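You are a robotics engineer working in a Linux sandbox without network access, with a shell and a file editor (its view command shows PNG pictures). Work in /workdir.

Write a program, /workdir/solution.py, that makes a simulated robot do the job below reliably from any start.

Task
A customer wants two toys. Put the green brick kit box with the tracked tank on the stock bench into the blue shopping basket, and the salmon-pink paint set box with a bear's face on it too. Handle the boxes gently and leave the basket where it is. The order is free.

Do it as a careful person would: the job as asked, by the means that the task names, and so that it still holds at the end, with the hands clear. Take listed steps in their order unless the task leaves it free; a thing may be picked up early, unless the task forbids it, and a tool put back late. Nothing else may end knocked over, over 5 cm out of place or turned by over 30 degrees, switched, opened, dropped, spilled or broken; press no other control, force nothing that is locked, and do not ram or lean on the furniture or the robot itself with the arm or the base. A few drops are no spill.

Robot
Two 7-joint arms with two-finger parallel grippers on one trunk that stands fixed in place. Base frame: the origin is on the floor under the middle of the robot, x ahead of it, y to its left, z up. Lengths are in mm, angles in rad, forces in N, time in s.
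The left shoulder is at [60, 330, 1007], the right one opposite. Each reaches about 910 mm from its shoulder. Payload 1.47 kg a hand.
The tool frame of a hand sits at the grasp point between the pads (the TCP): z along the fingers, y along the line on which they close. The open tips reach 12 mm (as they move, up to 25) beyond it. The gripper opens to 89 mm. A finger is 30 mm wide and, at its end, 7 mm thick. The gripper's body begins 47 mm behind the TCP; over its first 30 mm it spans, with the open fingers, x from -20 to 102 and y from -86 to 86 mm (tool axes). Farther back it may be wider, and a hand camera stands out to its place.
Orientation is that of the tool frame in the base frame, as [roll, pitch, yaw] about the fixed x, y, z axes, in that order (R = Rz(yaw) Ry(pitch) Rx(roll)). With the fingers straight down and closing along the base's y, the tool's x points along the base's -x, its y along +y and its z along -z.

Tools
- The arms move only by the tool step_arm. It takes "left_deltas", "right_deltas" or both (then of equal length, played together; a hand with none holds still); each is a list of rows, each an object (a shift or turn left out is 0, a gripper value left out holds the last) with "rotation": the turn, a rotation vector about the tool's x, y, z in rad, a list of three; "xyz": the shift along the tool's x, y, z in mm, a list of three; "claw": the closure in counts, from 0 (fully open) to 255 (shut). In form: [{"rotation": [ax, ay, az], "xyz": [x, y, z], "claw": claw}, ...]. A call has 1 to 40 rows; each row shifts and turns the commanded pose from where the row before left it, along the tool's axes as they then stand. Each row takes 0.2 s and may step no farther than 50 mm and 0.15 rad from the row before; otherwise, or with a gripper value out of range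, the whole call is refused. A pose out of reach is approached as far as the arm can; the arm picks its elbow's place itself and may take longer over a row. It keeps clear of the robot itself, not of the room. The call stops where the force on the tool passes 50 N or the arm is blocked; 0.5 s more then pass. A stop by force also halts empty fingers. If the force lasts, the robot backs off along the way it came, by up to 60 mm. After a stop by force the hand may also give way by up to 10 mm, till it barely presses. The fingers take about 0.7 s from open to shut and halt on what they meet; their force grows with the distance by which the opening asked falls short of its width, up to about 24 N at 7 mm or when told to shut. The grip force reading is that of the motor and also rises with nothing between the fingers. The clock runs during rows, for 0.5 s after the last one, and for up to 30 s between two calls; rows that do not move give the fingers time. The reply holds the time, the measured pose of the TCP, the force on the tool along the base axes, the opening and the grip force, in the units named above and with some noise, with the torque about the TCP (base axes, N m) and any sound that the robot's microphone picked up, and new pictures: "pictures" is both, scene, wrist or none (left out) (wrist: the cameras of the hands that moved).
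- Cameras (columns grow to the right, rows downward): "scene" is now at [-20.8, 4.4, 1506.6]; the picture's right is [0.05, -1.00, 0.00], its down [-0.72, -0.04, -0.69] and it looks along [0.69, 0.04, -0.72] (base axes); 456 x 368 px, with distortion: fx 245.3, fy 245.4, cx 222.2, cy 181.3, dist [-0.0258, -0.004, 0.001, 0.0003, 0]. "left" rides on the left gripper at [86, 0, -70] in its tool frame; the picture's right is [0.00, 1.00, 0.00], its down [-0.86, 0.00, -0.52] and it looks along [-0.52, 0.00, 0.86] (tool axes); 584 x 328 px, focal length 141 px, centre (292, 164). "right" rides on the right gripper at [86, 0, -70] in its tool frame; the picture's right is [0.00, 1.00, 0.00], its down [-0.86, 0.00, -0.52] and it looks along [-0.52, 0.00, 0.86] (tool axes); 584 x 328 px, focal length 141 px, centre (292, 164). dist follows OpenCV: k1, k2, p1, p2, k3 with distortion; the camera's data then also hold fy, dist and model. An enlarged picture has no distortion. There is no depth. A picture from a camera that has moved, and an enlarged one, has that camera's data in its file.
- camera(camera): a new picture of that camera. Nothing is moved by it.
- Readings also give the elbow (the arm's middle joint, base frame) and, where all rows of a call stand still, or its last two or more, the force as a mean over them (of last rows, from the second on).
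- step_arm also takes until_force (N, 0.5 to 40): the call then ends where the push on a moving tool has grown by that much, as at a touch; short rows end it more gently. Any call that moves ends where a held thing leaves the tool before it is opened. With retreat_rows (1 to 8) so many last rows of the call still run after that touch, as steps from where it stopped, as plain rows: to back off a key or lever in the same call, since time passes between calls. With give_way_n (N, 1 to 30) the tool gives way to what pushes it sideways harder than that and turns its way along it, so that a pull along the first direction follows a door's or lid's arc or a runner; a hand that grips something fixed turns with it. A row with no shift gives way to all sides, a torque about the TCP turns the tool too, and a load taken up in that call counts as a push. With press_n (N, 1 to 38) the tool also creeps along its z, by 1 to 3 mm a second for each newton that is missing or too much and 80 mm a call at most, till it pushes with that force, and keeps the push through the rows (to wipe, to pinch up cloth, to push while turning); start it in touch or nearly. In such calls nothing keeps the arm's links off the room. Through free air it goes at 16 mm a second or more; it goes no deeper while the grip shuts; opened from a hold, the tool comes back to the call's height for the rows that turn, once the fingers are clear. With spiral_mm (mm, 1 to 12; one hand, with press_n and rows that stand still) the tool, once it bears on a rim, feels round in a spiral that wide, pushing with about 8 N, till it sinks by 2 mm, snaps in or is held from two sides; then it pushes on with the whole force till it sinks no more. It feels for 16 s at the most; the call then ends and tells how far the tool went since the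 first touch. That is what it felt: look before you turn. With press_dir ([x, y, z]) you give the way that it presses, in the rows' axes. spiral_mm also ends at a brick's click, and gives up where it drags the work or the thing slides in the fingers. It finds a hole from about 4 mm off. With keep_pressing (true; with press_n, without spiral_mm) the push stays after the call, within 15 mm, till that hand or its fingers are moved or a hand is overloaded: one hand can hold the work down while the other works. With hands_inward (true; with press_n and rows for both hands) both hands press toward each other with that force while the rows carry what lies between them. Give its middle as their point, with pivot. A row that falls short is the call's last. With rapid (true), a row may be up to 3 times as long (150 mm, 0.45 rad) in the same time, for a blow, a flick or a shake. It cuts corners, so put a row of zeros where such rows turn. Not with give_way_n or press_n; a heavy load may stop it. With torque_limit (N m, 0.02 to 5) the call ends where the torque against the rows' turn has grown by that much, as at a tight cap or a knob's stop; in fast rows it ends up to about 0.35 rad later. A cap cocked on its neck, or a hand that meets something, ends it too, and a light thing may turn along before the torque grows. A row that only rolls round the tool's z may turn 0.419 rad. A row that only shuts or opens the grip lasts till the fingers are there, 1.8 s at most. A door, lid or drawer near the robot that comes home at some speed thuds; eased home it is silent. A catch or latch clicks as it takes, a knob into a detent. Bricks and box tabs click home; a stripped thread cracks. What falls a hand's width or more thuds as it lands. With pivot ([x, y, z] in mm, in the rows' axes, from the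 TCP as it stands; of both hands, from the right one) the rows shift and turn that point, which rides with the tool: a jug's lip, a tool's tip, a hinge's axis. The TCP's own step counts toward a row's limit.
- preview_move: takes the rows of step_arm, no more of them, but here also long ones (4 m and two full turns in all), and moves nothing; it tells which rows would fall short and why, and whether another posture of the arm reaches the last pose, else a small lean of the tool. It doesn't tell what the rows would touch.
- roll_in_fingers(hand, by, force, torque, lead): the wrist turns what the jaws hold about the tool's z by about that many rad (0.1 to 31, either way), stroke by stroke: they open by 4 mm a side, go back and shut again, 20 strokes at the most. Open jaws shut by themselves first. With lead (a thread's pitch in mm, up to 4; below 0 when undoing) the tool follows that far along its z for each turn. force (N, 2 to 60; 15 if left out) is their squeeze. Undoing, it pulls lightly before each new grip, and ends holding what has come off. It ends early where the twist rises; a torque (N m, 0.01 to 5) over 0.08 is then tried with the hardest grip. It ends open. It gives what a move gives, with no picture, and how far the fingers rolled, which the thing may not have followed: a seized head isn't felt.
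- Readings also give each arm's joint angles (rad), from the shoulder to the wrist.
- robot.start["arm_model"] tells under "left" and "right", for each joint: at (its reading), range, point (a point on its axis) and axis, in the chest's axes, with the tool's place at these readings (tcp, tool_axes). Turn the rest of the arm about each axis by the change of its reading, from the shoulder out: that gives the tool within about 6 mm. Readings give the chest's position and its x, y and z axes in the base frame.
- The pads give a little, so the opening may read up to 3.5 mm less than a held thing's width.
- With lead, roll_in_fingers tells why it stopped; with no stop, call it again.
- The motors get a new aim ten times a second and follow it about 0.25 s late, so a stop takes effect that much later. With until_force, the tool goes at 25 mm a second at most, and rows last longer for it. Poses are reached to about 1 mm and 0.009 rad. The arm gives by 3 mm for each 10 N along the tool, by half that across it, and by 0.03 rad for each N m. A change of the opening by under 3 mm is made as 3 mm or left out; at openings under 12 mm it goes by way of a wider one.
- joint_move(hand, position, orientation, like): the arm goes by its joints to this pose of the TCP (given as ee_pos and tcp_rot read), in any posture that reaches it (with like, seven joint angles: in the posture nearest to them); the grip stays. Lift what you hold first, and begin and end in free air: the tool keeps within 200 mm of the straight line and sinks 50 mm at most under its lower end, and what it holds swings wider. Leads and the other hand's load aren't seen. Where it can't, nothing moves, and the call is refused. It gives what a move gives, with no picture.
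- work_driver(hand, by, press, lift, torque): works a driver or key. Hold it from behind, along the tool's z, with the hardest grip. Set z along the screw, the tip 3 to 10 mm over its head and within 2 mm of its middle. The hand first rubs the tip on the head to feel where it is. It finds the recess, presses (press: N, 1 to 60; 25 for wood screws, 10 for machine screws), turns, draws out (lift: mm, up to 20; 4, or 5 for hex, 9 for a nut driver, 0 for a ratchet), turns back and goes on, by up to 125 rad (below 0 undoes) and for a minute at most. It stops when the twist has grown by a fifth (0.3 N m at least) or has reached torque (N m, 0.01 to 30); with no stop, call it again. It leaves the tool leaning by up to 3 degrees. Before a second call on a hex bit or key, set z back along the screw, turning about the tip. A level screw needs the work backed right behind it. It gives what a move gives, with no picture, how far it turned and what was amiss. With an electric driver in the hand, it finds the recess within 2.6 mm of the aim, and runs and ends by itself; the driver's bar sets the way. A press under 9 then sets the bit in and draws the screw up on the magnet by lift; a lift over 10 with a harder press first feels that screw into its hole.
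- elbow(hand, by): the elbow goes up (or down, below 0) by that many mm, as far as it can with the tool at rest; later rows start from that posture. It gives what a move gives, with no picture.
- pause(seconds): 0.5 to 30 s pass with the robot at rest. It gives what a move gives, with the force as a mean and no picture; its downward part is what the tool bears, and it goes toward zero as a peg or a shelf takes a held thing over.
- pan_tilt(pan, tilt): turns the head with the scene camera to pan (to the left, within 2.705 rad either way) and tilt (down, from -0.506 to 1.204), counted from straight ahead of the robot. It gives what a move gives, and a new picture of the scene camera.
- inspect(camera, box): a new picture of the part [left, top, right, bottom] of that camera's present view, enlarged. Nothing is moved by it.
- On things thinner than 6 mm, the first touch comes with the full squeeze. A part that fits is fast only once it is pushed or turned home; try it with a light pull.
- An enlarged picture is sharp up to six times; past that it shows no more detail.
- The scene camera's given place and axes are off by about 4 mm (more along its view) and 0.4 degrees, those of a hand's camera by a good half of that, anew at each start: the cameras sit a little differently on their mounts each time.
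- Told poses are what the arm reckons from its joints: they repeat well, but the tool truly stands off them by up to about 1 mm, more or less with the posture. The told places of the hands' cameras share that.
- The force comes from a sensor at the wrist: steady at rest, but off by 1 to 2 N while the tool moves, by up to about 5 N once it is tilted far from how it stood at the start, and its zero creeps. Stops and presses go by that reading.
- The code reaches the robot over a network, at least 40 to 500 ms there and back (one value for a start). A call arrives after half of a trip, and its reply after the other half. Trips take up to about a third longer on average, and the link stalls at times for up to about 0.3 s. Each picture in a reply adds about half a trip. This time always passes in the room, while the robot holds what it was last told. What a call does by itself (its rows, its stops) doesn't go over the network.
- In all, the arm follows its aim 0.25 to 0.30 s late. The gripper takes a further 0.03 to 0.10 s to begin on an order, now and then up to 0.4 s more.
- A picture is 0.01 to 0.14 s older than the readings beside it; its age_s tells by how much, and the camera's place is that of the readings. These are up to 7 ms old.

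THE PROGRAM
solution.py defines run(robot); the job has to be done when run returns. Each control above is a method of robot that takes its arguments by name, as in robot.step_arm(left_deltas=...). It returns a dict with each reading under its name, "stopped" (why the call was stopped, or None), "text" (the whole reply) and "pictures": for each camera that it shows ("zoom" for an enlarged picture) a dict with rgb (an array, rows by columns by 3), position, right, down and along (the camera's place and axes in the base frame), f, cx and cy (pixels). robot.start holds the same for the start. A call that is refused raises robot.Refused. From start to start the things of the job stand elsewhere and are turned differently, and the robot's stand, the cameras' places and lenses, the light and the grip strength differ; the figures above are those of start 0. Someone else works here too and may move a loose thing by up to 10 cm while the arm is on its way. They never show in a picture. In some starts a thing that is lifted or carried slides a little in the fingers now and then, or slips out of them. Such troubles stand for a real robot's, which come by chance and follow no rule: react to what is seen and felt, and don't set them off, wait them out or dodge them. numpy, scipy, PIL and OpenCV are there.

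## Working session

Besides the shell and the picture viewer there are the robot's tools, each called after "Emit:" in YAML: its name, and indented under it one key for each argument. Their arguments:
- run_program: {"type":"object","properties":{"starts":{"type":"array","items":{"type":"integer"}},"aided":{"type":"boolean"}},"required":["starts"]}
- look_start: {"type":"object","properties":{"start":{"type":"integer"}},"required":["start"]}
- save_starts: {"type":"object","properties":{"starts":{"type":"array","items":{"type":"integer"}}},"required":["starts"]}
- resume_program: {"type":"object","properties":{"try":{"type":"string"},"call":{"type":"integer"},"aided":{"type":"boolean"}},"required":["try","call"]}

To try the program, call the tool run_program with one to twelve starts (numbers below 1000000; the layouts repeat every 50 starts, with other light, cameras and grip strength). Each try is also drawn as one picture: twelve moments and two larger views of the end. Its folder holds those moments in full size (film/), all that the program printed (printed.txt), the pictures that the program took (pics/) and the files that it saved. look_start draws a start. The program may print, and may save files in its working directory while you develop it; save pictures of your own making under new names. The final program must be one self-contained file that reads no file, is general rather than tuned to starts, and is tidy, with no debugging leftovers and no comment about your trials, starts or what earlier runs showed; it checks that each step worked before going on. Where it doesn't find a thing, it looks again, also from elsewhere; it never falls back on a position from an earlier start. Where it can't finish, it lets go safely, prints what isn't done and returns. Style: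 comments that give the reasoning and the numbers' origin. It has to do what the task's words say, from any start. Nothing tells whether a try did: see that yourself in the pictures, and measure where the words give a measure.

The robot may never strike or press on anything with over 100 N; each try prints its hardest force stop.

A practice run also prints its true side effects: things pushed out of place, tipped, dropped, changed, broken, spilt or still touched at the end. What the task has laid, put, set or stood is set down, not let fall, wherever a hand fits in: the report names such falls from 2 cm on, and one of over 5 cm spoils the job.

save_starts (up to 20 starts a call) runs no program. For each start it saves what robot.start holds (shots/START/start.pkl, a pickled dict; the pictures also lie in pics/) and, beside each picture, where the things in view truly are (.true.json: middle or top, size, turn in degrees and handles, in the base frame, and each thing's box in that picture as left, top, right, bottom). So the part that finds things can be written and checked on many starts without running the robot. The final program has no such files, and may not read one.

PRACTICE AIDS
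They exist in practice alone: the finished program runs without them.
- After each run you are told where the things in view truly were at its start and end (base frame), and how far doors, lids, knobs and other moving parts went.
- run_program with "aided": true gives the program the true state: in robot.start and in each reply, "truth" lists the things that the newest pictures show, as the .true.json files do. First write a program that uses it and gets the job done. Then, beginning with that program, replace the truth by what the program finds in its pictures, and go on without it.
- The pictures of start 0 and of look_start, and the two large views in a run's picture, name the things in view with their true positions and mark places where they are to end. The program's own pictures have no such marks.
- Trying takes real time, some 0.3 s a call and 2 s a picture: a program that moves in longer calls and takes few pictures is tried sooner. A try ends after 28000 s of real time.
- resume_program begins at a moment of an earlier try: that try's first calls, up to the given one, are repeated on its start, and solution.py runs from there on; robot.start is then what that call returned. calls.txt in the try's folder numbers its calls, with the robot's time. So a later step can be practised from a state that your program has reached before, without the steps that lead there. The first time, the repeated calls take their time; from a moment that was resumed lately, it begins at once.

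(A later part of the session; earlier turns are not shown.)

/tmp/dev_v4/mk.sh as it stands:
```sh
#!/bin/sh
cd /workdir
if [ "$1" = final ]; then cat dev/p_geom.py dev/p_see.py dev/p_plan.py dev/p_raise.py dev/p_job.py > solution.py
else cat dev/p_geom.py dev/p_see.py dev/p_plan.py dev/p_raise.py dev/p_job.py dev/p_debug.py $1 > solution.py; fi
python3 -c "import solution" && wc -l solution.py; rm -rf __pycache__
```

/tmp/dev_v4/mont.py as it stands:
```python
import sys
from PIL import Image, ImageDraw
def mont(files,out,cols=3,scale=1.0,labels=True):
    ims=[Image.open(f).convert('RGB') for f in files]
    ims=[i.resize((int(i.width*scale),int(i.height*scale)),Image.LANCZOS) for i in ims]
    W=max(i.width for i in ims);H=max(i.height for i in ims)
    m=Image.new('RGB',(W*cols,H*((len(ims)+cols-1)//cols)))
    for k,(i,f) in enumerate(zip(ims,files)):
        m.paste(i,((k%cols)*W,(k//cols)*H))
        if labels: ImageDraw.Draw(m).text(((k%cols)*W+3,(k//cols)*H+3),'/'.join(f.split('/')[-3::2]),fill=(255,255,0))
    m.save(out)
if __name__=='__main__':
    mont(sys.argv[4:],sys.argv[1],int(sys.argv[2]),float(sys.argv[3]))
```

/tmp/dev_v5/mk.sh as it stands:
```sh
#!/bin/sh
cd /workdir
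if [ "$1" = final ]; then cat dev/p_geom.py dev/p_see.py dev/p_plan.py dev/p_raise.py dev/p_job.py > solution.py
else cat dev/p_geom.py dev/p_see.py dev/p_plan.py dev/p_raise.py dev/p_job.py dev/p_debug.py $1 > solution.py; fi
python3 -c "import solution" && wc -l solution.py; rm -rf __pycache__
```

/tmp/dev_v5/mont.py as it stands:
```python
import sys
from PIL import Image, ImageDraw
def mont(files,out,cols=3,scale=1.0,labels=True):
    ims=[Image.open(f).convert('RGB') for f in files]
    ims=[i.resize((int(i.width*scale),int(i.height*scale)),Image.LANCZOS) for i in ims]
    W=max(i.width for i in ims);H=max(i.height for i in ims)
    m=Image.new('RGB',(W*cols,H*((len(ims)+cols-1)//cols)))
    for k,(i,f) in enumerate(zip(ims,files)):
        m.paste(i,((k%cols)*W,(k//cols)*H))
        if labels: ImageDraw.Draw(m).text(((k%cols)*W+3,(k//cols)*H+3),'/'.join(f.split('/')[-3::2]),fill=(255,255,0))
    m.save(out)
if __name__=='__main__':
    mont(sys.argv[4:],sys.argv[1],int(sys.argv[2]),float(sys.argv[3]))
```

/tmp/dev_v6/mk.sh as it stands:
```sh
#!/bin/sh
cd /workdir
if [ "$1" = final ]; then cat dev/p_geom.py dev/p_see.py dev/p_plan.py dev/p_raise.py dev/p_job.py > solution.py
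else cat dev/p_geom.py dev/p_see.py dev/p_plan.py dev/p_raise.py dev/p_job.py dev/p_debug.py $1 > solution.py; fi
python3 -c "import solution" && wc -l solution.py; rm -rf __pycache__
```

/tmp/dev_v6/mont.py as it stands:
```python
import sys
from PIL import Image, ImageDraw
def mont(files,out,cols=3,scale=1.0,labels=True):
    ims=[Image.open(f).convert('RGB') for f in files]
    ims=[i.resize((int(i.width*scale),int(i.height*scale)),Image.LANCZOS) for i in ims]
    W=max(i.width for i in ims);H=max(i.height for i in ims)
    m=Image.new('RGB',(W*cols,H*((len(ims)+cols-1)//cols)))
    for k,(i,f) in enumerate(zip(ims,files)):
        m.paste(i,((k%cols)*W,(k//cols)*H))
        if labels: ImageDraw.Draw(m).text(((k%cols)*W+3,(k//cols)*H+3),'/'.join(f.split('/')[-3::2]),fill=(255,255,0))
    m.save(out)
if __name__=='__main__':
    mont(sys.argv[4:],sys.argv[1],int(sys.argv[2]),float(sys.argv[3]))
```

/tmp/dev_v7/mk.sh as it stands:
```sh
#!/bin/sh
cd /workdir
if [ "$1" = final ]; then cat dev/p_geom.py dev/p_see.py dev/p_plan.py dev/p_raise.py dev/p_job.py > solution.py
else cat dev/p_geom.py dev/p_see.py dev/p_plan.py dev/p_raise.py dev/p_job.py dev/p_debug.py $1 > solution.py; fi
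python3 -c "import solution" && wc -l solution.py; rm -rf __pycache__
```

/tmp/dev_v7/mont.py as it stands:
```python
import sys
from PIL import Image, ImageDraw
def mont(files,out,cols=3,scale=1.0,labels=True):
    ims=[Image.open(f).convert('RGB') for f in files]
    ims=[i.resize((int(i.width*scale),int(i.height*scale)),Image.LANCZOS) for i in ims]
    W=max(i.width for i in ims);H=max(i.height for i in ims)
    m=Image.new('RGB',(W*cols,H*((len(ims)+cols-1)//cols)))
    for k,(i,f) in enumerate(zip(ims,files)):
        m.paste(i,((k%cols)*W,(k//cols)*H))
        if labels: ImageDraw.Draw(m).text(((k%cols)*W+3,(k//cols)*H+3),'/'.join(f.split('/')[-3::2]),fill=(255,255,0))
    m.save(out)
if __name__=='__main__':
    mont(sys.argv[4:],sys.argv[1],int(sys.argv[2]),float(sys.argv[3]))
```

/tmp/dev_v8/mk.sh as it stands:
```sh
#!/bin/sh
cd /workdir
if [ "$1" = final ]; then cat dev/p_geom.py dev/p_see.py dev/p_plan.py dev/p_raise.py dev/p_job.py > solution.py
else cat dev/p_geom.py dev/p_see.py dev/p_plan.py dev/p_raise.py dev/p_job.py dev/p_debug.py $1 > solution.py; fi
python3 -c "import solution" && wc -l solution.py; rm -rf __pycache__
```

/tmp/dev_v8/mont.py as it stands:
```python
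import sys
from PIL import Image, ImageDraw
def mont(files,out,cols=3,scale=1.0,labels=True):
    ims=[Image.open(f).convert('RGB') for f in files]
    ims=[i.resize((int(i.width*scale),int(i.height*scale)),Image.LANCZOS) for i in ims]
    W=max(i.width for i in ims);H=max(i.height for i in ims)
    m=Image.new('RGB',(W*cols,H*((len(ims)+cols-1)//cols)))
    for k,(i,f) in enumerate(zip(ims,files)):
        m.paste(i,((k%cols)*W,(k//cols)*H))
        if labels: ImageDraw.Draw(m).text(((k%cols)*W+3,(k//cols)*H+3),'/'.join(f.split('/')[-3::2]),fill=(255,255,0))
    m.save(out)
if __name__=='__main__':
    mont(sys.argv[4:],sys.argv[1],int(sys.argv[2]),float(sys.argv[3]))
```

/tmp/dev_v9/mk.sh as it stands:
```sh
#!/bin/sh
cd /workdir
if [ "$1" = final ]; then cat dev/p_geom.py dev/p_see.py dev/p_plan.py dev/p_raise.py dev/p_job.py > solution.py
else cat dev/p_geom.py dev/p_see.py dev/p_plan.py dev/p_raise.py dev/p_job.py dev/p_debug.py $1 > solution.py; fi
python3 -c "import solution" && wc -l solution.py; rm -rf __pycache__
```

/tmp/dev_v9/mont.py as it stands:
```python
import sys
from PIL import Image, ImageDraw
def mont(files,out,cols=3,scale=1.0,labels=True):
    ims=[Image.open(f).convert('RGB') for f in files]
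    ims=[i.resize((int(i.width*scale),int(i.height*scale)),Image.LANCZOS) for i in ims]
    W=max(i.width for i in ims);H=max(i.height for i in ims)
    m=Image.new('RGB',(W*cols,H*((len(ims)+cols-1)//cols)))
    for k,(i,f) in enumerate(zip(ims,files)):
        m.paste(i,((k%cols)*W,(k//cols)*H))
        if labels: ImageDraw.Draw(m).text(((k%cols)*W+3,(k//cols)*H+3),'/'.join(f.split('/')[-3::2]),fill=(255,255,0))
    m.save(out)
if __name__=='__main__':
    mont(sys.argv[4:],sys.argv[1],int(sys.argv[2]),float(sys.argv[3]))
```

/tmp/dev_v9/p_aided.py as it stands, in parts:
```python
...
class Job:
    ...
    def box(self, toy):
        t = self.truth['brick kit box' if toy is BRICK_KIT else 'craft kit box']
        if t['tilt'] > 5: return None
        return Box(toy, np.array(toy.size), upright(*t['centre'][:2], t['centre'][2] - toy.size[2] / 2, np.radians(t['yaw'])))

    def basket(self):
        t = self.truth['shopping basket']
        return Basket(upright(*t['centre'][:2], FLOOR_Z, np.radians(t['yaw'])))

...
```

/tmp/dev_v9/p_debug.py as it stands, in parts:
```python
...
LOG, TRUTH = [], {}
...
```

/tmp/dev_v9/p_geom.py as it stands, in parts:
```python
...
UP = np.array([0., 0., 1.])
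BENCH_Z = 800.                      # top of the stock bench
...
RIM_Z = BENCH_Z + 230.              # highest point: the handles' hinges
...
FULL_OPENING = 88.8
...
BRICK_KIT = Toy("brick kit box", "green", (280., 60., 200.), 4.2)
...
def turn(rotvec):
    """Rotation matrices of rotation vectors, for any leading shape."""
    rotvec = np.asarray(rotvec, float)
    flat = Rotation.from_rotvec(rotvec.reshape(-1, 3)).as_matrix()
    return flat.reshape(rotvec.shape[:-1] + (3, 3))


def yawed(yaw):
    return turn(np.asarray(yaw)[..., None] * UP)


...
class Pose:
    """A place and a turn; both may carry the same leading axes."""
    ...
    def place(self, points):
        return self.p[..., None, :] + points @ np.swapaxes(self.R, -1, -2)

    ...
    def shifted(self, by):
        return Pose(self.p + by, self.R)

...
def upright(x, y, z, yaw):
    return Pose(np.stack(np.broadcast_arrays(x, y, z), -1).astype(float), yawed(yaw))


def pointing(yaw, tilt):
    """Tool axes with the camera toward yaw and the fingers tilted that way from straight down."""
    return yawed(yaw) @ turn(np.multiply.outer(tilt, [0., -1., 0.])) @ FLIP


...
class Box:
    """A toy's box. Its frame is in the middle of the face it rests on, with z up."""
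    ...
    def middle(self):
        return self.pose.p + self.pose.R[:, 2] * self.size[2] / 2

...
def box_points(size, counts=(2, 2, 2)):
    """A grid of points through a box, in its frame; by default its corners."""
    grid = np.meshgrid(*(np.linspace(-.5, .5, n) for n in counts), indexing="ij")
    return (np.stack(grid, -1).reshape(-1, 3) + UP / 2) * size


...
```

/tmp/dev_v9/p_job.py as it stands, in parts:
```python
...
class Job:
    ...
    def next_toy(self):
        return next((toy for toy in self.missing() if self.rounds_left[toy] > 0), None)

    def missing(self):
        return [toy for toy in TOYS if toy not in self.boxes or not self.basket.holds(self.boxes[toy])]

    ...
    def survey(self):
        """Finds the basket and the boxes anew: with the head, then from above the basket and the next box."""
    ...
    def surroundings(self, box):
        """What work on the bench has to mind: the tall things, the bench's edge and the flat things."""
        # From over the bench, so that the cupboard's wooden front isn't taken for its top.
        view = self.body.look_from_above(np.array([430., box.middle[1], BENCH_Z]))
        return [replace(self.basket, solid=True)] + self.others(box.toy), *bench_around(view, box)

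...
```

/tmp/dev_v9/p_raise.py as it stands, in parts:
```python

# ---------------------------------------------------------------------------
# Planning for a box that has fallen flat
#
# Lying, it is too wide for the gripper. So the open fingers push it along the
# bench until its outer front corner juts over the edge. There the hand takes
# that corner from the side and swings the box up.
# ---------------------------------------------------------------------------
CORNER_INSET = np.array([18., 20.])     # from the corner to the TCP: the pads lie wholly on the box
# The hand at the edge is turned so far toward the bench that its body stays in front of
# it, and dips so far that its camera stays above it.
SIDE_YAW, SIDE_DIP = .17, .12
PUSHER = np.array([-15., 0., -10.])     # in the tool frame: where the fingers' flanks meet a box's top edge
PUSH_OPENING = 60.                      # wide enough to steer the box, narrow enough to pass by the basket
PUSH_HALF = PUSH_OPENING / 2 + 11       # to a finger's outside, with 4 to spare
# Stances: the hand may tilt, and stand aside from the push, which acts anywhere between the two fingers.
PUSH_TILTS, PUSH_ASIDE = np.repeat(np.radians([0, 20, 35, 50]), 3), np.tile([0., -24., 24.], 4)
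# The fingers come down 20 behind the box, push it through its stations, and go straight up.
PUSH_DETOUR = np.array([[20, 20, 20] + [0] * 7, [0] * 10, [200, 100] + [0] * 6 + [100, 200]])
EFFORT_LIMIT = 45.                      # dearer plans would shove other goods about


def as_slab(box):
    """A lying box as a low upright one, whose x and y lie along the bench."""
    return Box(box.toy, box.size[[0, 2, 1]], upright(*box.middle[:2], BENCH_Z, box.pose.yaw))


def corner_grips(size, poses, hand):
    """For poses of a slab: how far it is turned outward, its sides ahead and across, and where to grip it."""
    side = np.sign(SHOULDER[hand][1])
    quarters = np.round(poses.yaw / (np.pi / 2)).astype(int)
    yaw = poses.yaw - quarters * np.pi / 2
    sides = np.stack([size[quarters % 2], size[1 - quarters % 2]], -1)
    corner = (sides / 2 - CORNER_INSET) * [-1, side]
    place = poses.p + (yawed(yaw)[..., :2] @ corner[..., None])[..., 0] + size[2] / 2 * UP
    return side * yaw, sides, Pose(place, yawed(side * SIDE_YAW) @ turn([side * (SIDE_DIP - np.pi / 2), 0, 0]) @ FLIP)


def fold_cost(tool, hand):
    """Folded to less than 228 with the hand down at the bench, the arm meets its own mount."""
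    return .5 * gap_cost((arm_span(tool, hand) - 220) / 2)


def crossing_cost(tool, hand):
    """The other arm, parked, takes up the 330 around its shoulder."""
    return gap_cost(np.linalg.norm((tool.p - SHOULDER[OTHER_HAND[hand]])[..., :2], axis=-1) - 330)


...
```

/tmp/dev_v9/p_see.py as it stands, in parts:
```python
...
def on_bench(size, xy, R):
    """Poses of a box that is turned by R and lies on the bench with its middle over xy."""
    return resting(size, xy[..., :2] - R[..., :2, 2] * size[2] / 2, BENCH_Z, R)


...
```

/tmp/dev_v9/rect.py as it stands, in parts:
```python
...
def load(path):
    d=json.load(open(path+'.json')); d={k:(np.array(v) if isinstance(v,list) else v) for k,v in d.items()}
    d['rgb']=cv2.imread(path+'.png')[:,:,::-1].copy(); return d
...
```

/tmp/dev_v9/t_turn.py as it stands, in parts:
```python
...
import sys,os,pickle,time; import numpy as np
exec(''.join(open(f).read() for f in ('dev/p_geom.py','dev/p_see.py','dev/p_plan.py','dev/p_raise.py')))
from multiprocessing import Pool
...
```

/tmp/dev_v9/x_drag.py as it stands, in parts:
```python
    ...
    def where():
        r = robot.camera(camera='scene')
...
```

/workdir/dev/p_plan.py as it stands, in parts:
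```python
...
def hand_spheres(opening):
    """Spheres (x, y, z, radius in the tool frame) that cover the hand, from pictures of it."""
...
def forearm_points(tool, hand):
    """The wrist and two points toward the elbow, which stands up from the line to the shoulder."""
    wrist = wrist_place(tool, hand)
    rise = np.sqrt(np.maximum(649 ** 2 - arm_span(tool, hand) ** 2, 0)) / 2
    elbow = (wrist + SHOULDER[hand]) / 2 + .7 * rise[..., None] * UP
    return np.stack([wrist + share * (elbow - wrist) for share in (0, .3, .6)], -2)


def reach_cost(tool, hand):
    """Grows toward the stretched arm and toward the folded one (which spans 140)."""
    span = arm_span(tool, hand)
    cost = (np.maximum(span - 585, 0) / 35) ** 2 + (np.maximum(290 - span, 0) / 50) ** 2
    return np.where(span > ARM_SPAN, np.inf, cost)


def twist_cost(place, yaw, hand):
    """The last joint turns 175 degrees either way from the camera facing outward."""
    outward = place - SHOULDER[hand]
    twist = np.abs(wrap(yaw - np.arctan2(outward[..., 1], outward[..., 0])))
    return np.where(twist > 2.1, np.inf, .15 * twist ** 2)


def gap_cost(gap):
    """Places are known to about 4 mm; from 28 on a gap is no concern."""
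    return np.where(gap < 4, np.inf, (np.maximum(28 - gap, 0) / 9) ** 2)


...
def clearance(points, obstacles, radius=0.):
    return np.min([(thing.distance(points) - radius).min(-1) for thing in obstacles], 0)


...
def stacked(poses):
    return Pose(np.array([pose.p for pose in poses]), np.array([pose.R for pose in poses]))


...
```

```bash
cd /workdir && cut -c1-40 runs/059_start1039/calls.txt | sed -n 72,100p | tr '\n' ';'; echo; sed -n 14,34p runs/053_start1008/calls.txt | tr '\n' ';'; echo; sed -n 55,72p runs/057_start1025/calls.txt | tr '\n' ';'; ls runs/053_start1008/pics | grep png | tr '\n' ' '; echo;  ls runs/057_start1025/pics | grep png | tr '\n' ' '; python3 dev/mont.py /tmp/m1.png 2 1.0 runs/059_start1039/pics/{114_left,123_left,125_left,128_left}.png
```

```text
72 313.4 s step_arm;73 317.9 s step_arm;74 318.8 s joint_move;75 319.9 s pan_tilt;76 325.0 s step_arm;77 325.2 s camera;78 358.6 s step_arm;79 358.7 s camera;80 371.1 s step_arm;81 371.3 s camera;82 372.9 s step_arm;83 374.0 s step_arm;84 377.2 s step_arm;85 377.4 s camera;86 379.5 s step_arm;87 379.6 s camera;88 381.3 s step_arm;89 384.8 s step_arm;90 384.9 s camera;91 387.0 s step_arm;92 389.4 s joint_move;93 390.6 s pan_tilt;94 392.6 s step_arm;95 397.3 s step_arm;96 397.4 s camera;97 427.9 s joint_move;98 430.8 s step_arm;99 431.0 s camera;100 434.6 s step_arm;
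14 42.5 s step_arm;15 42.5 s camera;16 43.8 s step_arm;17 47.1 s step_arm;18 47.2 s camera;19 48.6 s step_arm;20 50.5 s joint_move;21 51.6 s pan_tilt;22 54.2 s step_arm;23 58.5 s step_arm;24 58.6 s camera;25 70.8 s step_arm;26 70.9 s camera;27 77.9 s joint_move;28 78.9 s pan_tilt;29 83.7 s step_arm;30 83.7 s camera;31 93.5 s step_arm;32 93.5 s camera;33 99.8 s joint_move;34 100.9 s pan_tilt;
55 188.0 s step_arm;56 188.1 s camera;57 190.2 s step_arm;58 193.6 s step_arm;59 193.7 s camera;60 195.6 s step_arm;61 197.6 s joint_move;62 198.7 s pan_tilt;63 201.4 s step_arm;64 205.9 s step_arm;65 206.0 s camera;66 220.1 s step_arm;67 220.2 s camera;68 229.1 s joint_move;69 230.2 s pan_tilt;70 235.7 s step_arm;71 235.7 s camera;72 246.8 s step_arm;000_left.png 000_right.png 000_scene.png 004_scene.png 006_right.png 009_right.png 012_right.png 017_right.png 019_right.png 023_right.png 026_scene.png 030_right.png 033_right.png 036_scene.png 038_right.png 041_right.png 044_scene.png 046_right.png 049_right.png 052_scene.png 054_left.png 057_left.png 060_left.png 064_left.png 066_left.png 073_scene.png 075_left.png 078_left.png 081_left.png 085_left.png 087_left.png 091_left.png 093_left.png 094_scene.png 095_left.png 104_scene.png 106_left.png 
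000_left.png 000_right.png 000_scene.png 004_scene.png 007_right.png 010_right.png 013_right.png 018_right.png 020_right.png 025_scene.png 029_right.png 032_right.png 035_right.png 038_right.png 042_right.png 045_right.png 056_scene.png 058_right.png 061_right.png 064_right.png 068_right.png 070_right.png 074_right.png 077_scene.png 080_right.png 083_right.png 085_scene.png 087_right.png 090_right.png 092_scene.png 094_right.png 097_right.png 099_scene.png 101_left.png 104_left.png 107_left.png 109_left.png 114_left.png 116_left.png 119_left.png 121_left.png 122_scene.png 123_left.png 132_scene.png 134_left.png 
```

View /tmp/m1.png

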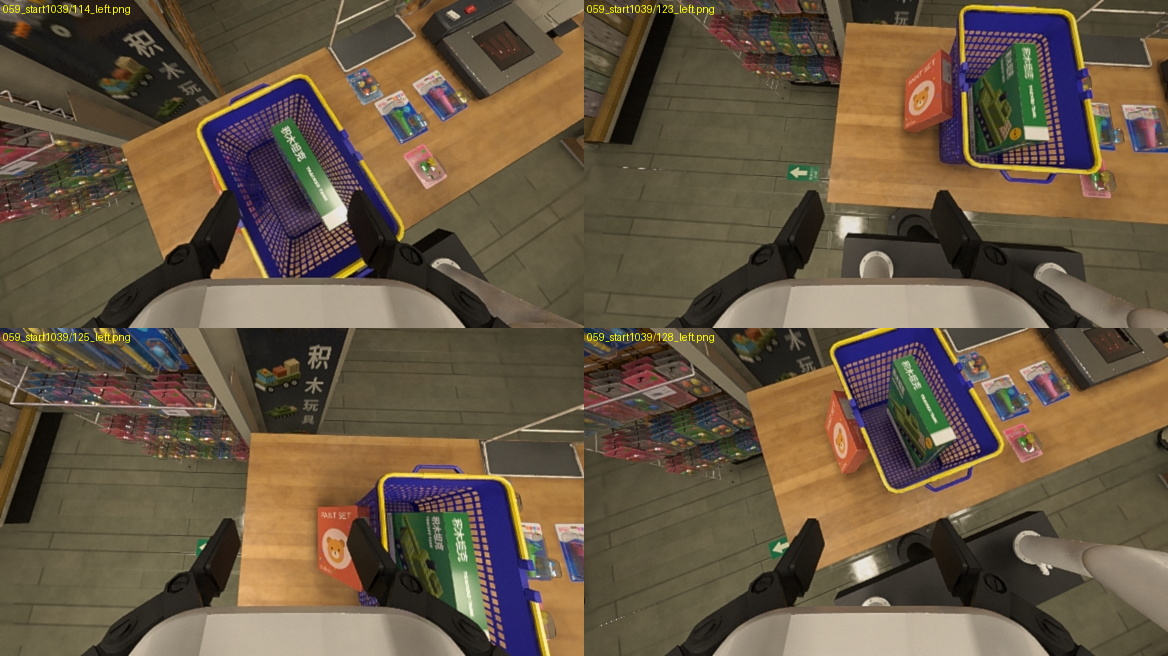

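```bash
cd /workdir && cp -r dev /tmp/dev_v9b && cat > dev/x_views.py <<'E'

# practice only: record a few views of the state and stop
def _run(robot):
    robot.start = dict(robot.start, pictures={})
    job = Job(robot); body = job.body
    job.survey()
    for toy in job.missing():
        print(toy.name, TRUTH.get('brick kit box' if toy is BRICK_KIT else 'craft kit box'))
    toy = job.next_toy()
    if toy in job.boxes:
        job.surroundings(job.boxes[toy])
E
dev/mk.sh dev/x_views.py; python3 - <<'E'
import pickle,glob
f=sorted(glob.glob('/workdir/runs/055*/log2.pkl'))[0]
L=pickle.load(open(f,'rb')); print(L[3]['truth']['brick kit box'])
E
grep -n "^ *[0-9]* " runs/034_start257/printed.txt | grep -n "slipped\|left the" | head; grep -n "Looking again" -B3 runs/034_start257/printed.txt | cut -c1-150 | head -20
```

```text
1472 solution.py
{'name': 'brick kit box', 'centre': [401.0, -437.0, 900.0], 'size': [280.0, 60.0, 200.0], 'yaw': -8.0, 'tilt': 0, 'foot_top_z': [800.0, 1000.0]}
24:26: 17   60.9 r lift<advance               [438, -333, 1250] F [-0.2, -0.1, -0.2] w 0.0 13.3 el [-105, -381, 1249] q7 -0.9 stopped in row 14 (right hand): the held thing left the tool; the commanded pose is now the measured one
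211:245:157  700.2 l lift<advance               [440, 250, 1091] F [0.3, 0.2, -0.4] w 0.0 22.1 el [-121, 282, 1238] q7 -0.2 stopped in row 5 (left hand): the held thing left the tool; the commanded pose is now the measured one
24-        grip slid [0. 0. 0.] turn 0.0 low 801 [ 477.1 -300.6  901. ] yaw 39.6 tilt 0 h200
25- 16   57.6 r lift<advance               [437, -333, 1011] F [-0.3, -0.3, -4.4] w 59.2 27.8 el [-109, -415, 1236] q7 -1.4 
26- 17   60.9 r lift<advance               [438, -333, 1250] F [-0.2, -0.1, -0.2] w 0.0 13.3 el [-105, -381, 1249] q7 -0.9 stopped in row 14 (right ha
27:Looking again: the brick kit box slipped out
--
37-        truth [('brick', [562.0, -400.0, 845.0], -142.0, 90), ('shopp', [878.0, 14.0, 908.0], 88.0, 0), ('craft', [458.0, 249.0, 905.0], 170.0, 0)]
38-        agree 0.68 green 3v [ 557.9 -397.7  850.1] yaw -52.1 tilt 98 h280
39-SURVEY basket [876.1  15.3 803. ] yaw -92.4 tilt 0 | green [ 557.9 -397.7  850.1] yaw -52.1 tilt 98 h280 | salmon [453.7 248.9 905. ] yaw -8.6 tilt
40:Looking again: the brick kit box rests on something that a push would drag along
--
54-PLAN push [ 566.  -406.1  830. ] yaw 41.5 tilt 0 h60 edge 299 now inf push 19.2 (array([ 678.4, -490.2,  855.7]), array([ 486.7, -286.6,  855.7]), 
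55- 33  139.6 r travel<push<stand_up<advan [679, -491, 1057] F [0.0, -0.2, -0.1] w 88.8 0.1 el [199, -390, 1264] q7 0.9 
56- 34  148.4 r push<stand_up<advance      [677, -490, 862] F [-0.1, 0.1, 0.4] w 88.8 0.0 el [235, -411, 1234] q7 1.1 stopped in row 6 (right hand): t
57:Looking again: the fingers didn't get down behind the fallen box
--
74-PLAN push [ 566.4 -410.4  830. ] yaw 43.1 tilt 0 h60 edge 299 now inf push 24.4 (array([ 681.1, -491.3,  855.7]), array([ 483.7, -293.1,  855.7]), 
75- 46  202.9 r travel<push<stand_up<advan [680, -491, 1054] F [0.1, -0.1, -0.7] w 88.8 0.1 el [201, -391, 1262] q7 0.8 
76- 47  211.6 r push<stand_up<advance      [682, -491, 863] F [-0.5, -0.3, 0.4] w 88.8 0.6 el [237, -408, 1233] q7 1.0 stopped in row 5 (right hand): 
77:Looking again: the fingers didn't get down behind the fallen box
--
```

Emit:
resume_program:
  try: "059_start1039"
  call: 91
  aided: true

```text
start 1039: the program ran to its end; ended at 463 s after 16 calls; force stops 0; side effects: none; picture: runs/060_start1039/film.png
truly, at the start (base frame, mm): brick kit box middle [469.0, -261.0, 900.0], turned -177.0 degrees; shopping basket middle [650.0, 0.0, 908.0], turned 0.0 degrees; craft kit box middle [508.0, 235.0, 905.0], turned -156.0 degrees; left basket handle middle [484.0, 0.0, 1021.0], turned to -0.0 degrees (shut 0.0, open 97.0)
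truly, at the end (base frame, mm): brick kit box middle [647.0, -38.0, 903.0], turned -179.0 degrees; shopping basket middle [650.0, 0.0, 908.0], turned 0.0 degrees; craft kit box middle [694.0, 195.0, 883.0], turned -90.0 degrees; left basket handle middle [484.0, 0.0, 1021.0], turned to -0.0 degrees (shut 0.0, open 97.0)
truly, parts that move: left basket handle turns from 0 (shut) to 97 (open) degrees: -0 at the start, -0 to -0 on the way, -0 at the end; right basket handle turns from 0 (shut) to 97 (open) degrees: -0 at the start, -0 to -0 on the way, -0 at the end; top bench drawer unit drawer slides from 0 (shut) to 475 (open) mm: 0 at the start, 0 to 0 on the way, 0 at the end; second bench drawer unit drawer slides from 0 (shut) to 475 (open) mm: 0 at the start, 0 to 0 on the way, 0 at the end
```

Emit:
resume_program:
  try: "053_start1008"
  call: 19
  aided: true

```text
start 1008: the program ran to its end; ended at 84 s after 9 calls; force stops 0; side effects: none; picture: runs/061_start1008/film.png
truly, at the start (base frame, mm): brick kit box middle [480.0, -346.0, 900.0], turned 25.0 degrees; shopping basket middle [650.0, -50.0, 908.0], turned 0.0 degrees; craft kit box middle [604.0, 418.0, 905.0], turned -30.0 degrees; left basket handle middle [484.0, -50.0, 1021.0], turned to -0.0 degrees (shut 0.0, open 97.0)
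truly, at the end (base frame, mm): brick kit box middle [566.0, -426.0, 854.0], turned 22.0 degrees; shopping basket middle [650.0, -50.0, 908.0], turned 0.0 degrees; craft kit box middle [604.0, 418.0, 905.0], turned -30.0 degrees; left basket handle middle [484.0, -50.0, 1021.0], turned to -0.0 degrees (shut 0.0, open 97.0); sticky hand toy middle [462.0, -533.0, 814.0], turned -88.0 degrees
truly, parts that move: left basket handle turns from 0 (shut) to 97 (open) degrees: -0 at the start, -0 to -0 on the way, -0 at the end; right basket handle turns from 0 (shut) to 97 (open) degrees: -0 at the start, -0 to -0 on the way, -0 at the end
```

Emit:
resume_program:
  try: "057_start1025"
  call: 60
  aided: true

```text
start 1025: the program ran to its end; ended at 234 s after 9 calls; force stops 0; side effects: none; picture: runs/062_start1025/film.png
truly, at the start (base frame, mm): brick kit box middle [875.0, -382.0, 900.0], turned -10.0 degrees; shopping basket middle [728.0, 18.0, 908.0], turned 169.0 degrees; craft kit box middle [569.0, 363.0, 905.0], turned 76.0 degrees; right basket handle middle [565.0, 48.0, 1021.0], turned to -0.0 degrees (shut 0.0, open 97.0)
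truly, at the end (base frame, mm): brick kit box middle [688.0, -491.0, 862.0], turned -2.0 degrees; shopping basket middle [728.0, 18.0, 908.0], turned 169.0 degrees; craft kit box middle [569.0, 363.0, 905.0], turned 76.0 degrees; sticky hand toy middle [505.0, -520.0, 814.0], turned -90.0 degrees
truly, parts that move: right basket handle turns from 0 (shut) to 97 (open) degrees: -0 at the start, -0 to -0 on the way, -0 at the end; left basket handle turns from 0 (shut) to 97 (open) degrees: -0 at the start, -0 to -0 on the way, -0 at the end
```

```bash
cd /workdir && for r in 060 061 062; do grep -E "agree|SURVEY|kit box|set box" runs/$r*/printed.txt | cut -c1-230; echo; done; ls runs/06[012]*/pics | grep -v json | tr '\n' ' '
```

```text
        agree 0.94 green 2v [645.5 -36.9 900. ] yaw 0.9 tilt 0 h200
        agree 0.25 salmon 2v [695.3 188.8 879.8] yaw -0.3 tilt 37 h160
        agree 0.55 salmon 6v [693.1 197.  882.5] yaw 0.2 tilt 30 h160
SURVEY basket [646.8   0.8 803. ] yaw 0.2 tilt 0 | green [645.5 -36.9 900. ] yaw 0.9 tilt 0 h200 | salmon [693.1 197.  882.5] yaw 0.2 tilt 30 h160
paint set box {'name': 'craft kit box', 'centre': [694.0, 195.0, 883.0], 'size': [160.0, 53.0, 210.0], 'yaw': -90.0, 'tilt': 90, 'foot_top_z': [800.0, 965.0]}

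        agree 0.80 green 2v [ 573.7 -439.1  856.7] yaw 21.5 tilt 74 h200
        agree 0.83 salmon 2v [604.  420.9 905. ] yaw -30.0 tilt 0 h210
        agree 0.85 green 3v [ 563.2 -425.5  868. ] yaw 20.7 tilt 66 h200
SURVEY basket [654.1 -52.5 803. ] yaw -0.3 tilt 0 | green [ 563.2 -425.5  868. ] yaw 20.7 tilt 66 h200 | salmon [604.  420.9 905. ] yaw -30.0 tilt 0 h210
brick kit box {'name': 'brick kit box', 'centre': [566.0, -426.0, 854.0], 'size': [280.0, 60.0, 200.0], 'yaw': 22.0, 'tilt': 76, 'foot_top_z': [800.0, 907.0]}
paint set box {'name': 'craft kit box', 'centre': [604.0, 418.0, 905.0], 'size': [160.0, 53.0, 210.0], 'yaw': -30.0, 'tilt': 0, 'foot_top_z': [800.0, 1010.0]}

        agree 0.85 green 2v [ 666.5 -463.1  900. ] yaw 14.5 tilt 0 h200
        agree 0.74 salmon 2v [570.6 365.4 905. ] yaw 76.6 tilt 0 h210
        agree 0.90 green 3v [ 687.5 -486.3  865. ] yaw -4.5 tilt 68 h200
SURVEY basket [725.9  21.4 803. ] yaw 169.6 tilt 0 | green [ 687.5 -486.3  865. ] yaw -4.5 tilt 68 h200 | salmon [570.6 365.4 905. ] yaw 76.6 tilt 0 h210
brick kit box {'name': 'brick kit box', 'centre': [688.0, -491.0, 862.0], 'size': [280.0, 60.0, 200.0], 'yaw': -2.0, 'tilt': 73, 'foot_top_z': [800.0, 925.0]}
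paint set box {'name': 'craft kit box', 'centre': [569.0, 363.0, 905.0], 'size': [160.0, 53.0, 210.0], 'yaw': 76.0, 'tilt': 0, 'foot_top_z': [800.0, 1010.0]}

runs/060_start1039/pics: 115_scene.png 117_right.png 120_right.png 122_right.png 126_left.png 128_left.png 131_left.png  runs/061_start1008/pics: 028_scene.png 032_right.png 035_right.png 038_right.png  runs/062_start1025/pics: 079_scene.png 082_right.png 085_right.png 087_right.png 
```

Emit:
resume_program:
  try: "034_start257"
  call: 17
  aided: true

```text
start 257: the program ran to its end; ended at 98 s after 9 calls; force stops 0; side effects: none; picture: runs/063_start257/film.png
truly, at the start (base frame, mm): brick kit box middle [478.0, -302.0, 900.0], turned -141.0 degrees; shopping basket middle [878.0, 14.0, 908.0], turned 88.0 degrees; craft kit box middle [458.0, 249.0, 905.0], turned 170.0 degrees
truly, at the end (base frame, mm): brick kit box middle [562.0, -400.0, 845.0], turned -142.0 degrees; shopping basket middle [878.0, 14.0, 908.0], turned 88.0 degrees; craft kit box middle [458.0, 249.0, 905.0], turned 170.0 degrees; sticky hand toy middle [455.0, -520.0, 814.0], turned -90.0 degrees
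truly, parts that move: left basket handle turns from 0 (shut) to 97 (open) degrees: -0 at the start, -0 to -0 on the way, -0 at the end; right basket handle turns from 0 (shut) to 97 (open) degrees: -0 at the start, -0 to -0 on the way, -0 at the end
```

```bash
cd /workdir && grep -E "agree|SURVEY|kit box" runs/063*/printed.txt | cut -c1-200; cat > dev/t_lean.py <<'E'
import sys,pickle,glob,numpy as np,cv2
sys.path.insert(0,'/workdir')
src=''.join(open(f'/workdir/dev/{n}.py').read() for n in ('p_geom','p_see','p_plan','p_raise','p_job'))
exec(src)
np.set_printoptions(precision=1,suppress=True)
def load(run):
    L=pickle.load(open(glob.glob(f'/workdir/runs/{run}*/log2.pkl')[0],'rb'))
    return [(e['tag'],cam,p,e) for e in L for cam,p in e['pictures'].items() if e['n']>0]
def proj(p,pts):
    d=pts-np.array(p['position']); z=d@p['along']
    return np.stack([p['cx']+p['f']*(d@p['right'])/z,p['cy']+p['f']*(d@p['down'])/z],-1)
def draw(p,boxes,S=3,half=80):
    im=cv2.resize(np.ascontiguousarray(p['rgb']),None,fx=S,fy=S,interpolation=cv2.INTER_CUBIC)
    for b,c in boxes:
        q=proj(p,b.corners)*S
        for i in range(8):
            for k in (1,2,4):
                if not i&k: cv2.line(im,tuple(q[i].astype(int)),tuple(q[i|k].astype(int)),c,1,cv2.LINE_AA)
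    m=(proj(p,boxes[0][0].middle[None])[0]*S).astype(int); h=half*S
    im=np.pad(im,((h,h),(h,h),(0,0))); m=np.clip(m,0,[im.shape[1]-2*h,im.shape[0]-2*h])
    return im[m[1]:m[1]+2*h,m[0]:m[0]+2*h]
def save(rows,f): cv2.imwrite(f,np.vstack([np.hstack(r) for r in rows])[...,::-1])
E
cat > /tmp/a.py <<'E'
exec(open('/workdir/dev/t_lean.py').read())
rows=[]
for run,xy,yaw,roll,fit in (('061',[566,-426],22,76,([563.2,-425.5],20.7,66)),('062',[688,-491],-2,73,([687.5,-486.3],-4.5,68))):
    s=np.array(BRICK_KIT.size)
    mk=lambda xy,yaw,roll: Box(BRICK_KIT,s,on_bench(s,np.array(xy,float),yawed(np.radians(yaw))@turn([np.radians(roll),0,0])))
    t=mk(xy,yaw,roll); print(t.middle)
    rows.append([draw(p,[(t,(255,255,0)),(mk(*fit),(255,0,255))],S=2,half=80) for tag,cam,p,e in load(run)])
save(rows,'/tmp/m1.png')
E
OMP_NUM_THREADS=1 python3 /tmp/a.py
```

```text
        agree 0.67 green 2v [ 568.4 -412.1  830. ] yaw 44.0 tilt 90 h200
        agree 0.70 salmon 2v [456.7 248.8 905. ] yaw -9.7 tilt 0 h210
        agree 0.60 green 3v [ 566.2 -406.5  830. ] yaw 39.1 tilt 90 h200
SURVEY basket [875.9  15.2 803. ] yaw 87.6 tilt 0 | green [ 566.2 -406.5  830. ] yaw 39.1 tilt 90 h200 | salmon [456.7 248.8 905. ] yaw -9.7 tilt 0 h210
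brick kit box {'name': 'brick kit box', 'centre': [562.0, -400.0, 845.0], 'size': [280.0, 60.0, 200.0], 'yaw': -142.0, 'tilt': 90, 'foot_top_z': [800.0, 890.0]}
paint set box {'name': 'craft kit box', 'centre': [458.0, 249.0, 905.0], 'size': [160.0, 53.0, 210.0], 'yaw': 170.0, 'tilt': 0, 'foot_top_z': [800.0, 1010.0]}
[ 566.  -426.   853.3]
[ 688.  -491.   857.9]
```

View /tmp/m1.png

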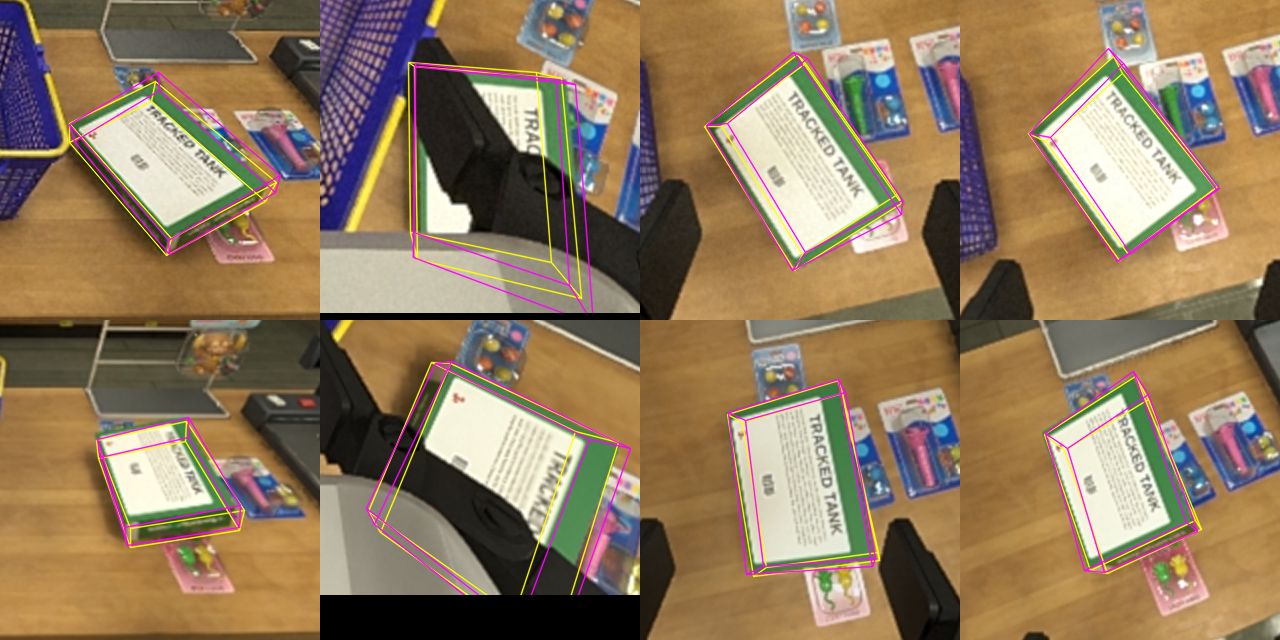

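```bash
cd /workdir && python3 - <<'E'
import re
s=open('dev/p_raise.py').read()
i=s.index('# ---------------------------------------------------------------------------\n# Planning for a box that has landed on another')
s=s[:i]+'''# ---------------------------------------------------------------------------
# Planning for a box that leans, is hemmed in, or stands on the wrong side
#
# The hand takes it by whichever edge is free, rolls it up onto its foot and
# slides it to a free place on the bench. On the way it may give it a quarter
# turn: the two boxes go in side by side only at about the same height, or the
# hand that sets the lower one down would meet the higher.
# ---------------------------------------------------------------------------
# How much of the roll, of the way and of the turn is done at each station: the turn begins where there is room.
ROLL_DONE, WAY_DONE, TURN_DONE = np.clip([np.arange(11) / 4, np.arange(11) / 7, np.arange(-4, 7) / 6], 0, 1)
HOVER = 15.         # over the bench: more than the error of the grip, and no height to fall from
# The open fingers still fit round a box with the hand turned by so much about its x or z.
# That keeps its wide body off the bench and the basket.
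ASKEW = np.array([(x, 0, z) for x in np.linspace(-.36, .36, 7) for z in (-.25, 0, .25)])


@dataclass
class Clutter:
    """The flat things on the bench, as points under them; the highest blister pack measures 46."""
    points: np.ndarray

    def distance(self, points):
        aside, _ = KDTree(self.points[:, :2]).query(points[..., :2], distance_upper_bound=100)
        return np.maximum(aside, points[..., 2] - BENCH_Z - 46)


def edge_holds(box):
    """Holds all round the box's narrow sides, from each direction in its plane, with the camera on either side."""
    u, v, tilt, flip = (grid.ravel() for grid in np.meshgrid(
        np.linspace(-1, 1, 5), np.linspace(-1, 1, 5), np.radians(np.arange(0, 360, 15)), [0, np.pi]))
    reach = box.size[[0, 2]] / 2 - CORNER_INSET
    holds = Pose(np.stack([u * reach[0], 0 * u, box.size[2] / 2 + v * reach[1]], -1), pointing(0., tilt) @ yawed(flip))
    spheres = hand_spheres(FULL_OPENING)
    return holds[clearance((box.pose @ holds).place(spheres[:, :3]), [box], spheres[:, 3]) > 4]


def waiting(grip):
    """The poses from which the fingers come onto a fallen box: high over the bench, and 65 back along them."""
    aside = grip.shifted(-65 * grip.R[..., 2])
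    return aside.shifted(np.maximum(RIM_Z + 30 - aside.p[..., 2:], 0) * UP), aside


def hand_costs(tools, hand, obstacles):
    """What poses of the open hand low over the bench cost."""
    spheres = hand_spheres(FULL_OPENING)
    points = tools.place(spheres[:, :3])
    gap = np.min([clearance(points, obstacles, spheres[:, 3]), (points[..., 2] - spheres[:, 3]).min(-1) - BENCH_Z,
                  clearance(forearm_points(tools, hand), obstacles, 55.)], 0)
    arm = reach_cost(tools, hand) + fold_cost(tools, hand) + twist_cost(tools.p, heading(tools), hand)
    return arm + crossing_cost(tools, hand) + .5 * gap_cost(gap)


def takings(box, hand, obstacles, clutter):
    """The cheapest holds that the hand can come onto: each one's cost, the hold, and how far askew it begins."""
    holds, spheres = edge_holds(box), hand_spheres(FULL_OPENING)
    grip = box.pose @ holds[:, None] @ Pose(0 * ASKEW, turn(ASKEW))
    above, aside = waiting(grip)
    tools = stacked([grip, Pose((grip.p + aside.p) / 2, grip.R), aside, Pose((aside.p + above.p) / 2, grip.R), above])
    points = tools.place(spheres[:, :3])
    costs = hand_costs(tools, hand, obstacles).max(0) + 25 * (ASKEW ** 2).sum(1)
    costs += np.where(clearance(points, [box], spheres[:, 3]).min(0) < 0, np.inf, 0)
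    # Most of a pack is flat card, so the hand may come 10 into its outline.
    costs += .4 * gap_cost(clearance(points[:3], [Clutter(clutter)], spheres[:, 3]).min(0) + 14)
    best = costs.min(1)
    return [(best[k], holds[k], ASKEW[costs[k].argmin()]) for k in np.argsort(best)[:60] if best[k] < EFFORT_LIMIT]


def righting_ways(box, edge, quarters):
    """Ways to places on the box's side of the bench: the box's poses, its track, and the cost of the way's length."""
    foot = box.pose.p[:2]
    x, y, swivel, quarter = (grid.reshape(-1, 1) for grid in np.meshgrid(
        np.append(edge + np.arange(130, 450, 60), max(foot[0], edge + 130)),
        np.append(np.copysign(np.arange(150, 450, 50), foot[1]), foot[1]), np.linspace(-1.5, 1.5, 7), quarters))
    xy = foot + WAY_DONE[:, None] * (np.stack([x, y], -1) - foot)
    tracks = upright(xy[..., 0], xy[..., 1], BENCH_Z, box.pose.yaw + swivel * WAY_DONE)
    lean = Rotation.from_matrix(yawed(-box.pose.yaw) @ box.pose.R).as_rotvec()
    R = tracks.R @ turn(np.outer(1 - ROLL_DONE, lean))
    middles = xy + R[..., :2, 2] * box.size[2] / 2
    ways = on_bench(box.size, middles, R @ turn((quarter * TURN_DONE)[..., None] * [0, np.pi / 2, 0]))
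    return ways.shifted(HOVER * np.sign(WAY_DONE)[:, None] * UP), tracks


def rightings(box, hand, obstacles, edge, clutter, quarters):
    """The few cheapest ways to stand a box free with one of these quarter turns, as the tool's poses from the grip on."""
    ways, tracks = righting_ways(box, edge, quarters)
    outline = box_points(box.size, (5, 2, 4))
    gaps = clearance(ways.place(outline), obstacles)
    base = gap_cost(gaps[:, 1:].min(1) + np.maximum(14 - gaps[:, 0], 0)) + gap_cost(gaps[:, -1] / 2)
    # What a leaning box rests on is hidden under it.
    under = box.pose.place(box_points(box.size, (9, 2, 7)))
    things = np.concatenate([clutter, under[(under[:, 2] > BENCH_Z + 20) & (under[:, 2] < BENCH_Z + 50)]])
    ...
'''
open('/tmp/draft.py','w').write(s)
E
grep -n "quarter_turns\|turning_ways\|TURN_HOVER" dev/*.py; cat dev/t_turn.py dev/x_drop.py | head -80
```

```text
dev/p_debug.py:56:_wrap(globals(), 'quarter_turns', lambda r, box, hand, *a: print('PLAN turns', _d(box), hand, len(r)))
dev/p_job.py:231:        paths = quarter_turns(box, hand, *self.surroundings(box))
dev/p_raise.py:153:TURN_HOVER = 15.        # over the bench: more than the error of the grip, and no height to fall from
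dev/p_raise.py:156:def turning_ways(box, edge):
dev/p_raise.py:164:    return on_bench(box.size, xy, R).shifted(TURN_HOVER * UP), tracks
dev/p_raise.py:167:def quarter_turns(box, hand, obstacles, edge, clutter):
dev/p_raise.py:169:    ways, tracks = turning_ways(box, edge)
dev/p_raise.py:188:    return [stacked([path[0].shifted(-TURN_HOVER * UP), *path])
dev/t_turn.py:28:    rs=quarter_turns(box,hand,[replace(basket,solid=True)]+other,299,cl); r=rs[0] if rs else None; dt=time.time()-t0
# boxes on the wrong narrow side: is there a turn, and a plan afterwards?
import sys,os,pickle,time; import numpy as np
exec(''.join(open(f).read() for f in ('dev/p_geom.py','dev/p_see.py','dev/p_plan.py','dev/p_raise.py')))
from multiprocessing import Pool
np.set_printoptions(precision=0,suppress=True)
LAY,CL=pickle.load(open('dev/layouts.pkl','rb'))
FLOOR=np.array([[x,y,800.] for x in range(320,1000,10) for y in range(560,700,10)])
def cases(N):
    for n,(b,k,p) in sorted(LAY.items())[:N]:
        rng=np.random.default_rng(n); basket=Basket(upright(k[0],k[1],FLOOR_Z,np.radians(k[2])))
        for toy,t in ((PAINT_SET,p),(PAINT_SET,p),(BRICK_KIT,b)):
            size=np.array(toy.size)[::-1]
            for i in range(200):
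                c=np.array(t[:2])+rng.uniform(-1,1,2)*[160,90]; yaw=np.radians(t[2])+rng.normal(0,.6)
                box=Box(toy,size,upright(*c,BENCH_Z,yaw))
                cl=np.concatenate([CL+[0,min(0,b[1]+322)*.7,0],FLOOR])
                if c[0]>350 and basket.beyond_wall(box.pose.place(box_points(size,(9,2,9)))).min()>25 and not (beyond_outline(box.pose.local(cl),size[:2]/2)<0).any(): break
            if toy is BRICK_KIT: other=[Box(PAINT_SET,np.array(PAINT_SET.size),upright(p[0],p[1],BENCH_Z,np.radians(p[2])))]
            else: other=[Box(BRICK_KIT,np.array(BRICK_KIT.size),basket.pose@upright(0,-38,0,0.))]
            yield f'{n}{toy.colour[0]}',box,basket,other,cl
def real():
    for (px,py,pyaw),(kx,ky,kyaw),(bx,by,byaw) in (((441,393,-46),(650,0,0),(655,-35,-172)),((759,278,20),(650,0,0),(646,-52,0)),((820,225,-8),(808,-13,0),(804,-51,180))):
        yield 'real',Box(PAINT_SET,np.array(PAINT_SET.size)[::-1],upright(px,py,BENCH_Z,np.radians(pyaw))),Basket(upright(kx,ky,FLOOR_Z,np.radians(kyaw))),[Box(BRICK_KIT,np.array(BRICK_KIT.size),upright(bx,by,FLOOR_Z,np.radians(byaw)))],FLOOR
def work(a):
    name,box,basket,other,cl=a
    t0=time.time(); hand=nearer_hand(box.middle); cl=cl[np.abs(cl[:,1]-box.middle[1])<400]
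    if len(cl)==0: cl=np.zeros((1,3))
    rs=quarter_turns(box,hand,[replace(basket,solid=True)]+other,299,cl); r=rs[0] if rs else None; dt=time.time()-t0
    s=f'{name} {box.middle[:2]} {np.degrees(box.pose.yaw):.0f} basket {basket.pose.p[:2]} {np.degrees(basket.pose.yaw):.0f} {dt:.1f}s '
    if r is None:
        return False,s+'NO TURN; picks %d'%len(picks_of(box,hand,[basket]+other))
    hold=box.pose.inverse()@r[0]; e=r[-1]@hold.inverse(); mid=replace(box,pose=e).middle
    nb=Box(box.toy,box.size[::-1],upright(*mid[:2],BENCH_Z,np.arctan2(-e.R[0,1],e.R[1,1])))
    ok=bool(plans_for(nb,basket,other))
    return ok,s+f'-> {mid[:2]} {np.degrees(nb.pose.yaw):.0f} n {len(rs)} hold {hold.p} tilts {np.degrees(np.arcsin(r.R[[0,-1],2,0].clip(-1,1)))} span {arm_span(r,hand).min():.0f}-{arm_span(r,hand).max():.0f}'+('' if ok else ' NO PLAN')
if __name__=='__main__':
    R=Pool(2).map(work,list(real())+list(cases(int(sys.argv[1]))),1)
    print(sum(r[0] for r in R),len(R))
    for ok,s in R:
        if not ok or s[0]=="r" or len(sys.argv)>2: print(s)

# practice only: let a box fall on purpose somewhere on its way, to see what states that leaves
def _run(robot):
    rng = np.random.default_rng(int(robot.start['pictures']['scene']['rgb'].sum()))
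    job = Job(robot); body = job.body
    job.survey()
    toy = TOYS[rng.integers(2)]
    for _ in range(5):
        try:
            if toy is PAINT_SET and BRICK_KIT in job.missing():
                job.deliver(BRICK_KIT); job.survey()
            plan = job.approach(toy); pick = plan.pick; hand = pick.hand
            c = Carry(body, pick, replace(job.boxes[toy], pose=pick.pose), job.basket)
            c.lift()
            break
        except Trouble as t:
            print('Looking again', t); job.survey()
    top = c.column(plan.pose, plan.shape)[-1]
    poses = glide(body.tool(hand), top @ c.hold, hand) @ c.hold.inverse()
    poses = resting(c.box.size, poses.p, CARRY_Z, poses.R)
    rows = rows_through(body.tool(hand), list(poses @ c.hold), 30., .08)
    f = rng.uniform(.45 if toy is BRICK_KIT else .05, 1.); k = min(int(f * len(rows)), len(rows) - 1)
    print('DROP', toy.colour, 'at %.2f' % f)
    rows[k]['claw'] = 0
    body.now = robot.step_arm(**{hand + '_deltas': rows[:k + 2]})
    robot.pause(seconds=2)
    for h in SHOULDER: body.park(h)
    body.look_with_head()
    for h in SHOULDER:
        body.travel(h, viewpoint(job.basket.pose.p, h)); body.look(h); body.park(h)
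    robot.camera(camera='scene')
```

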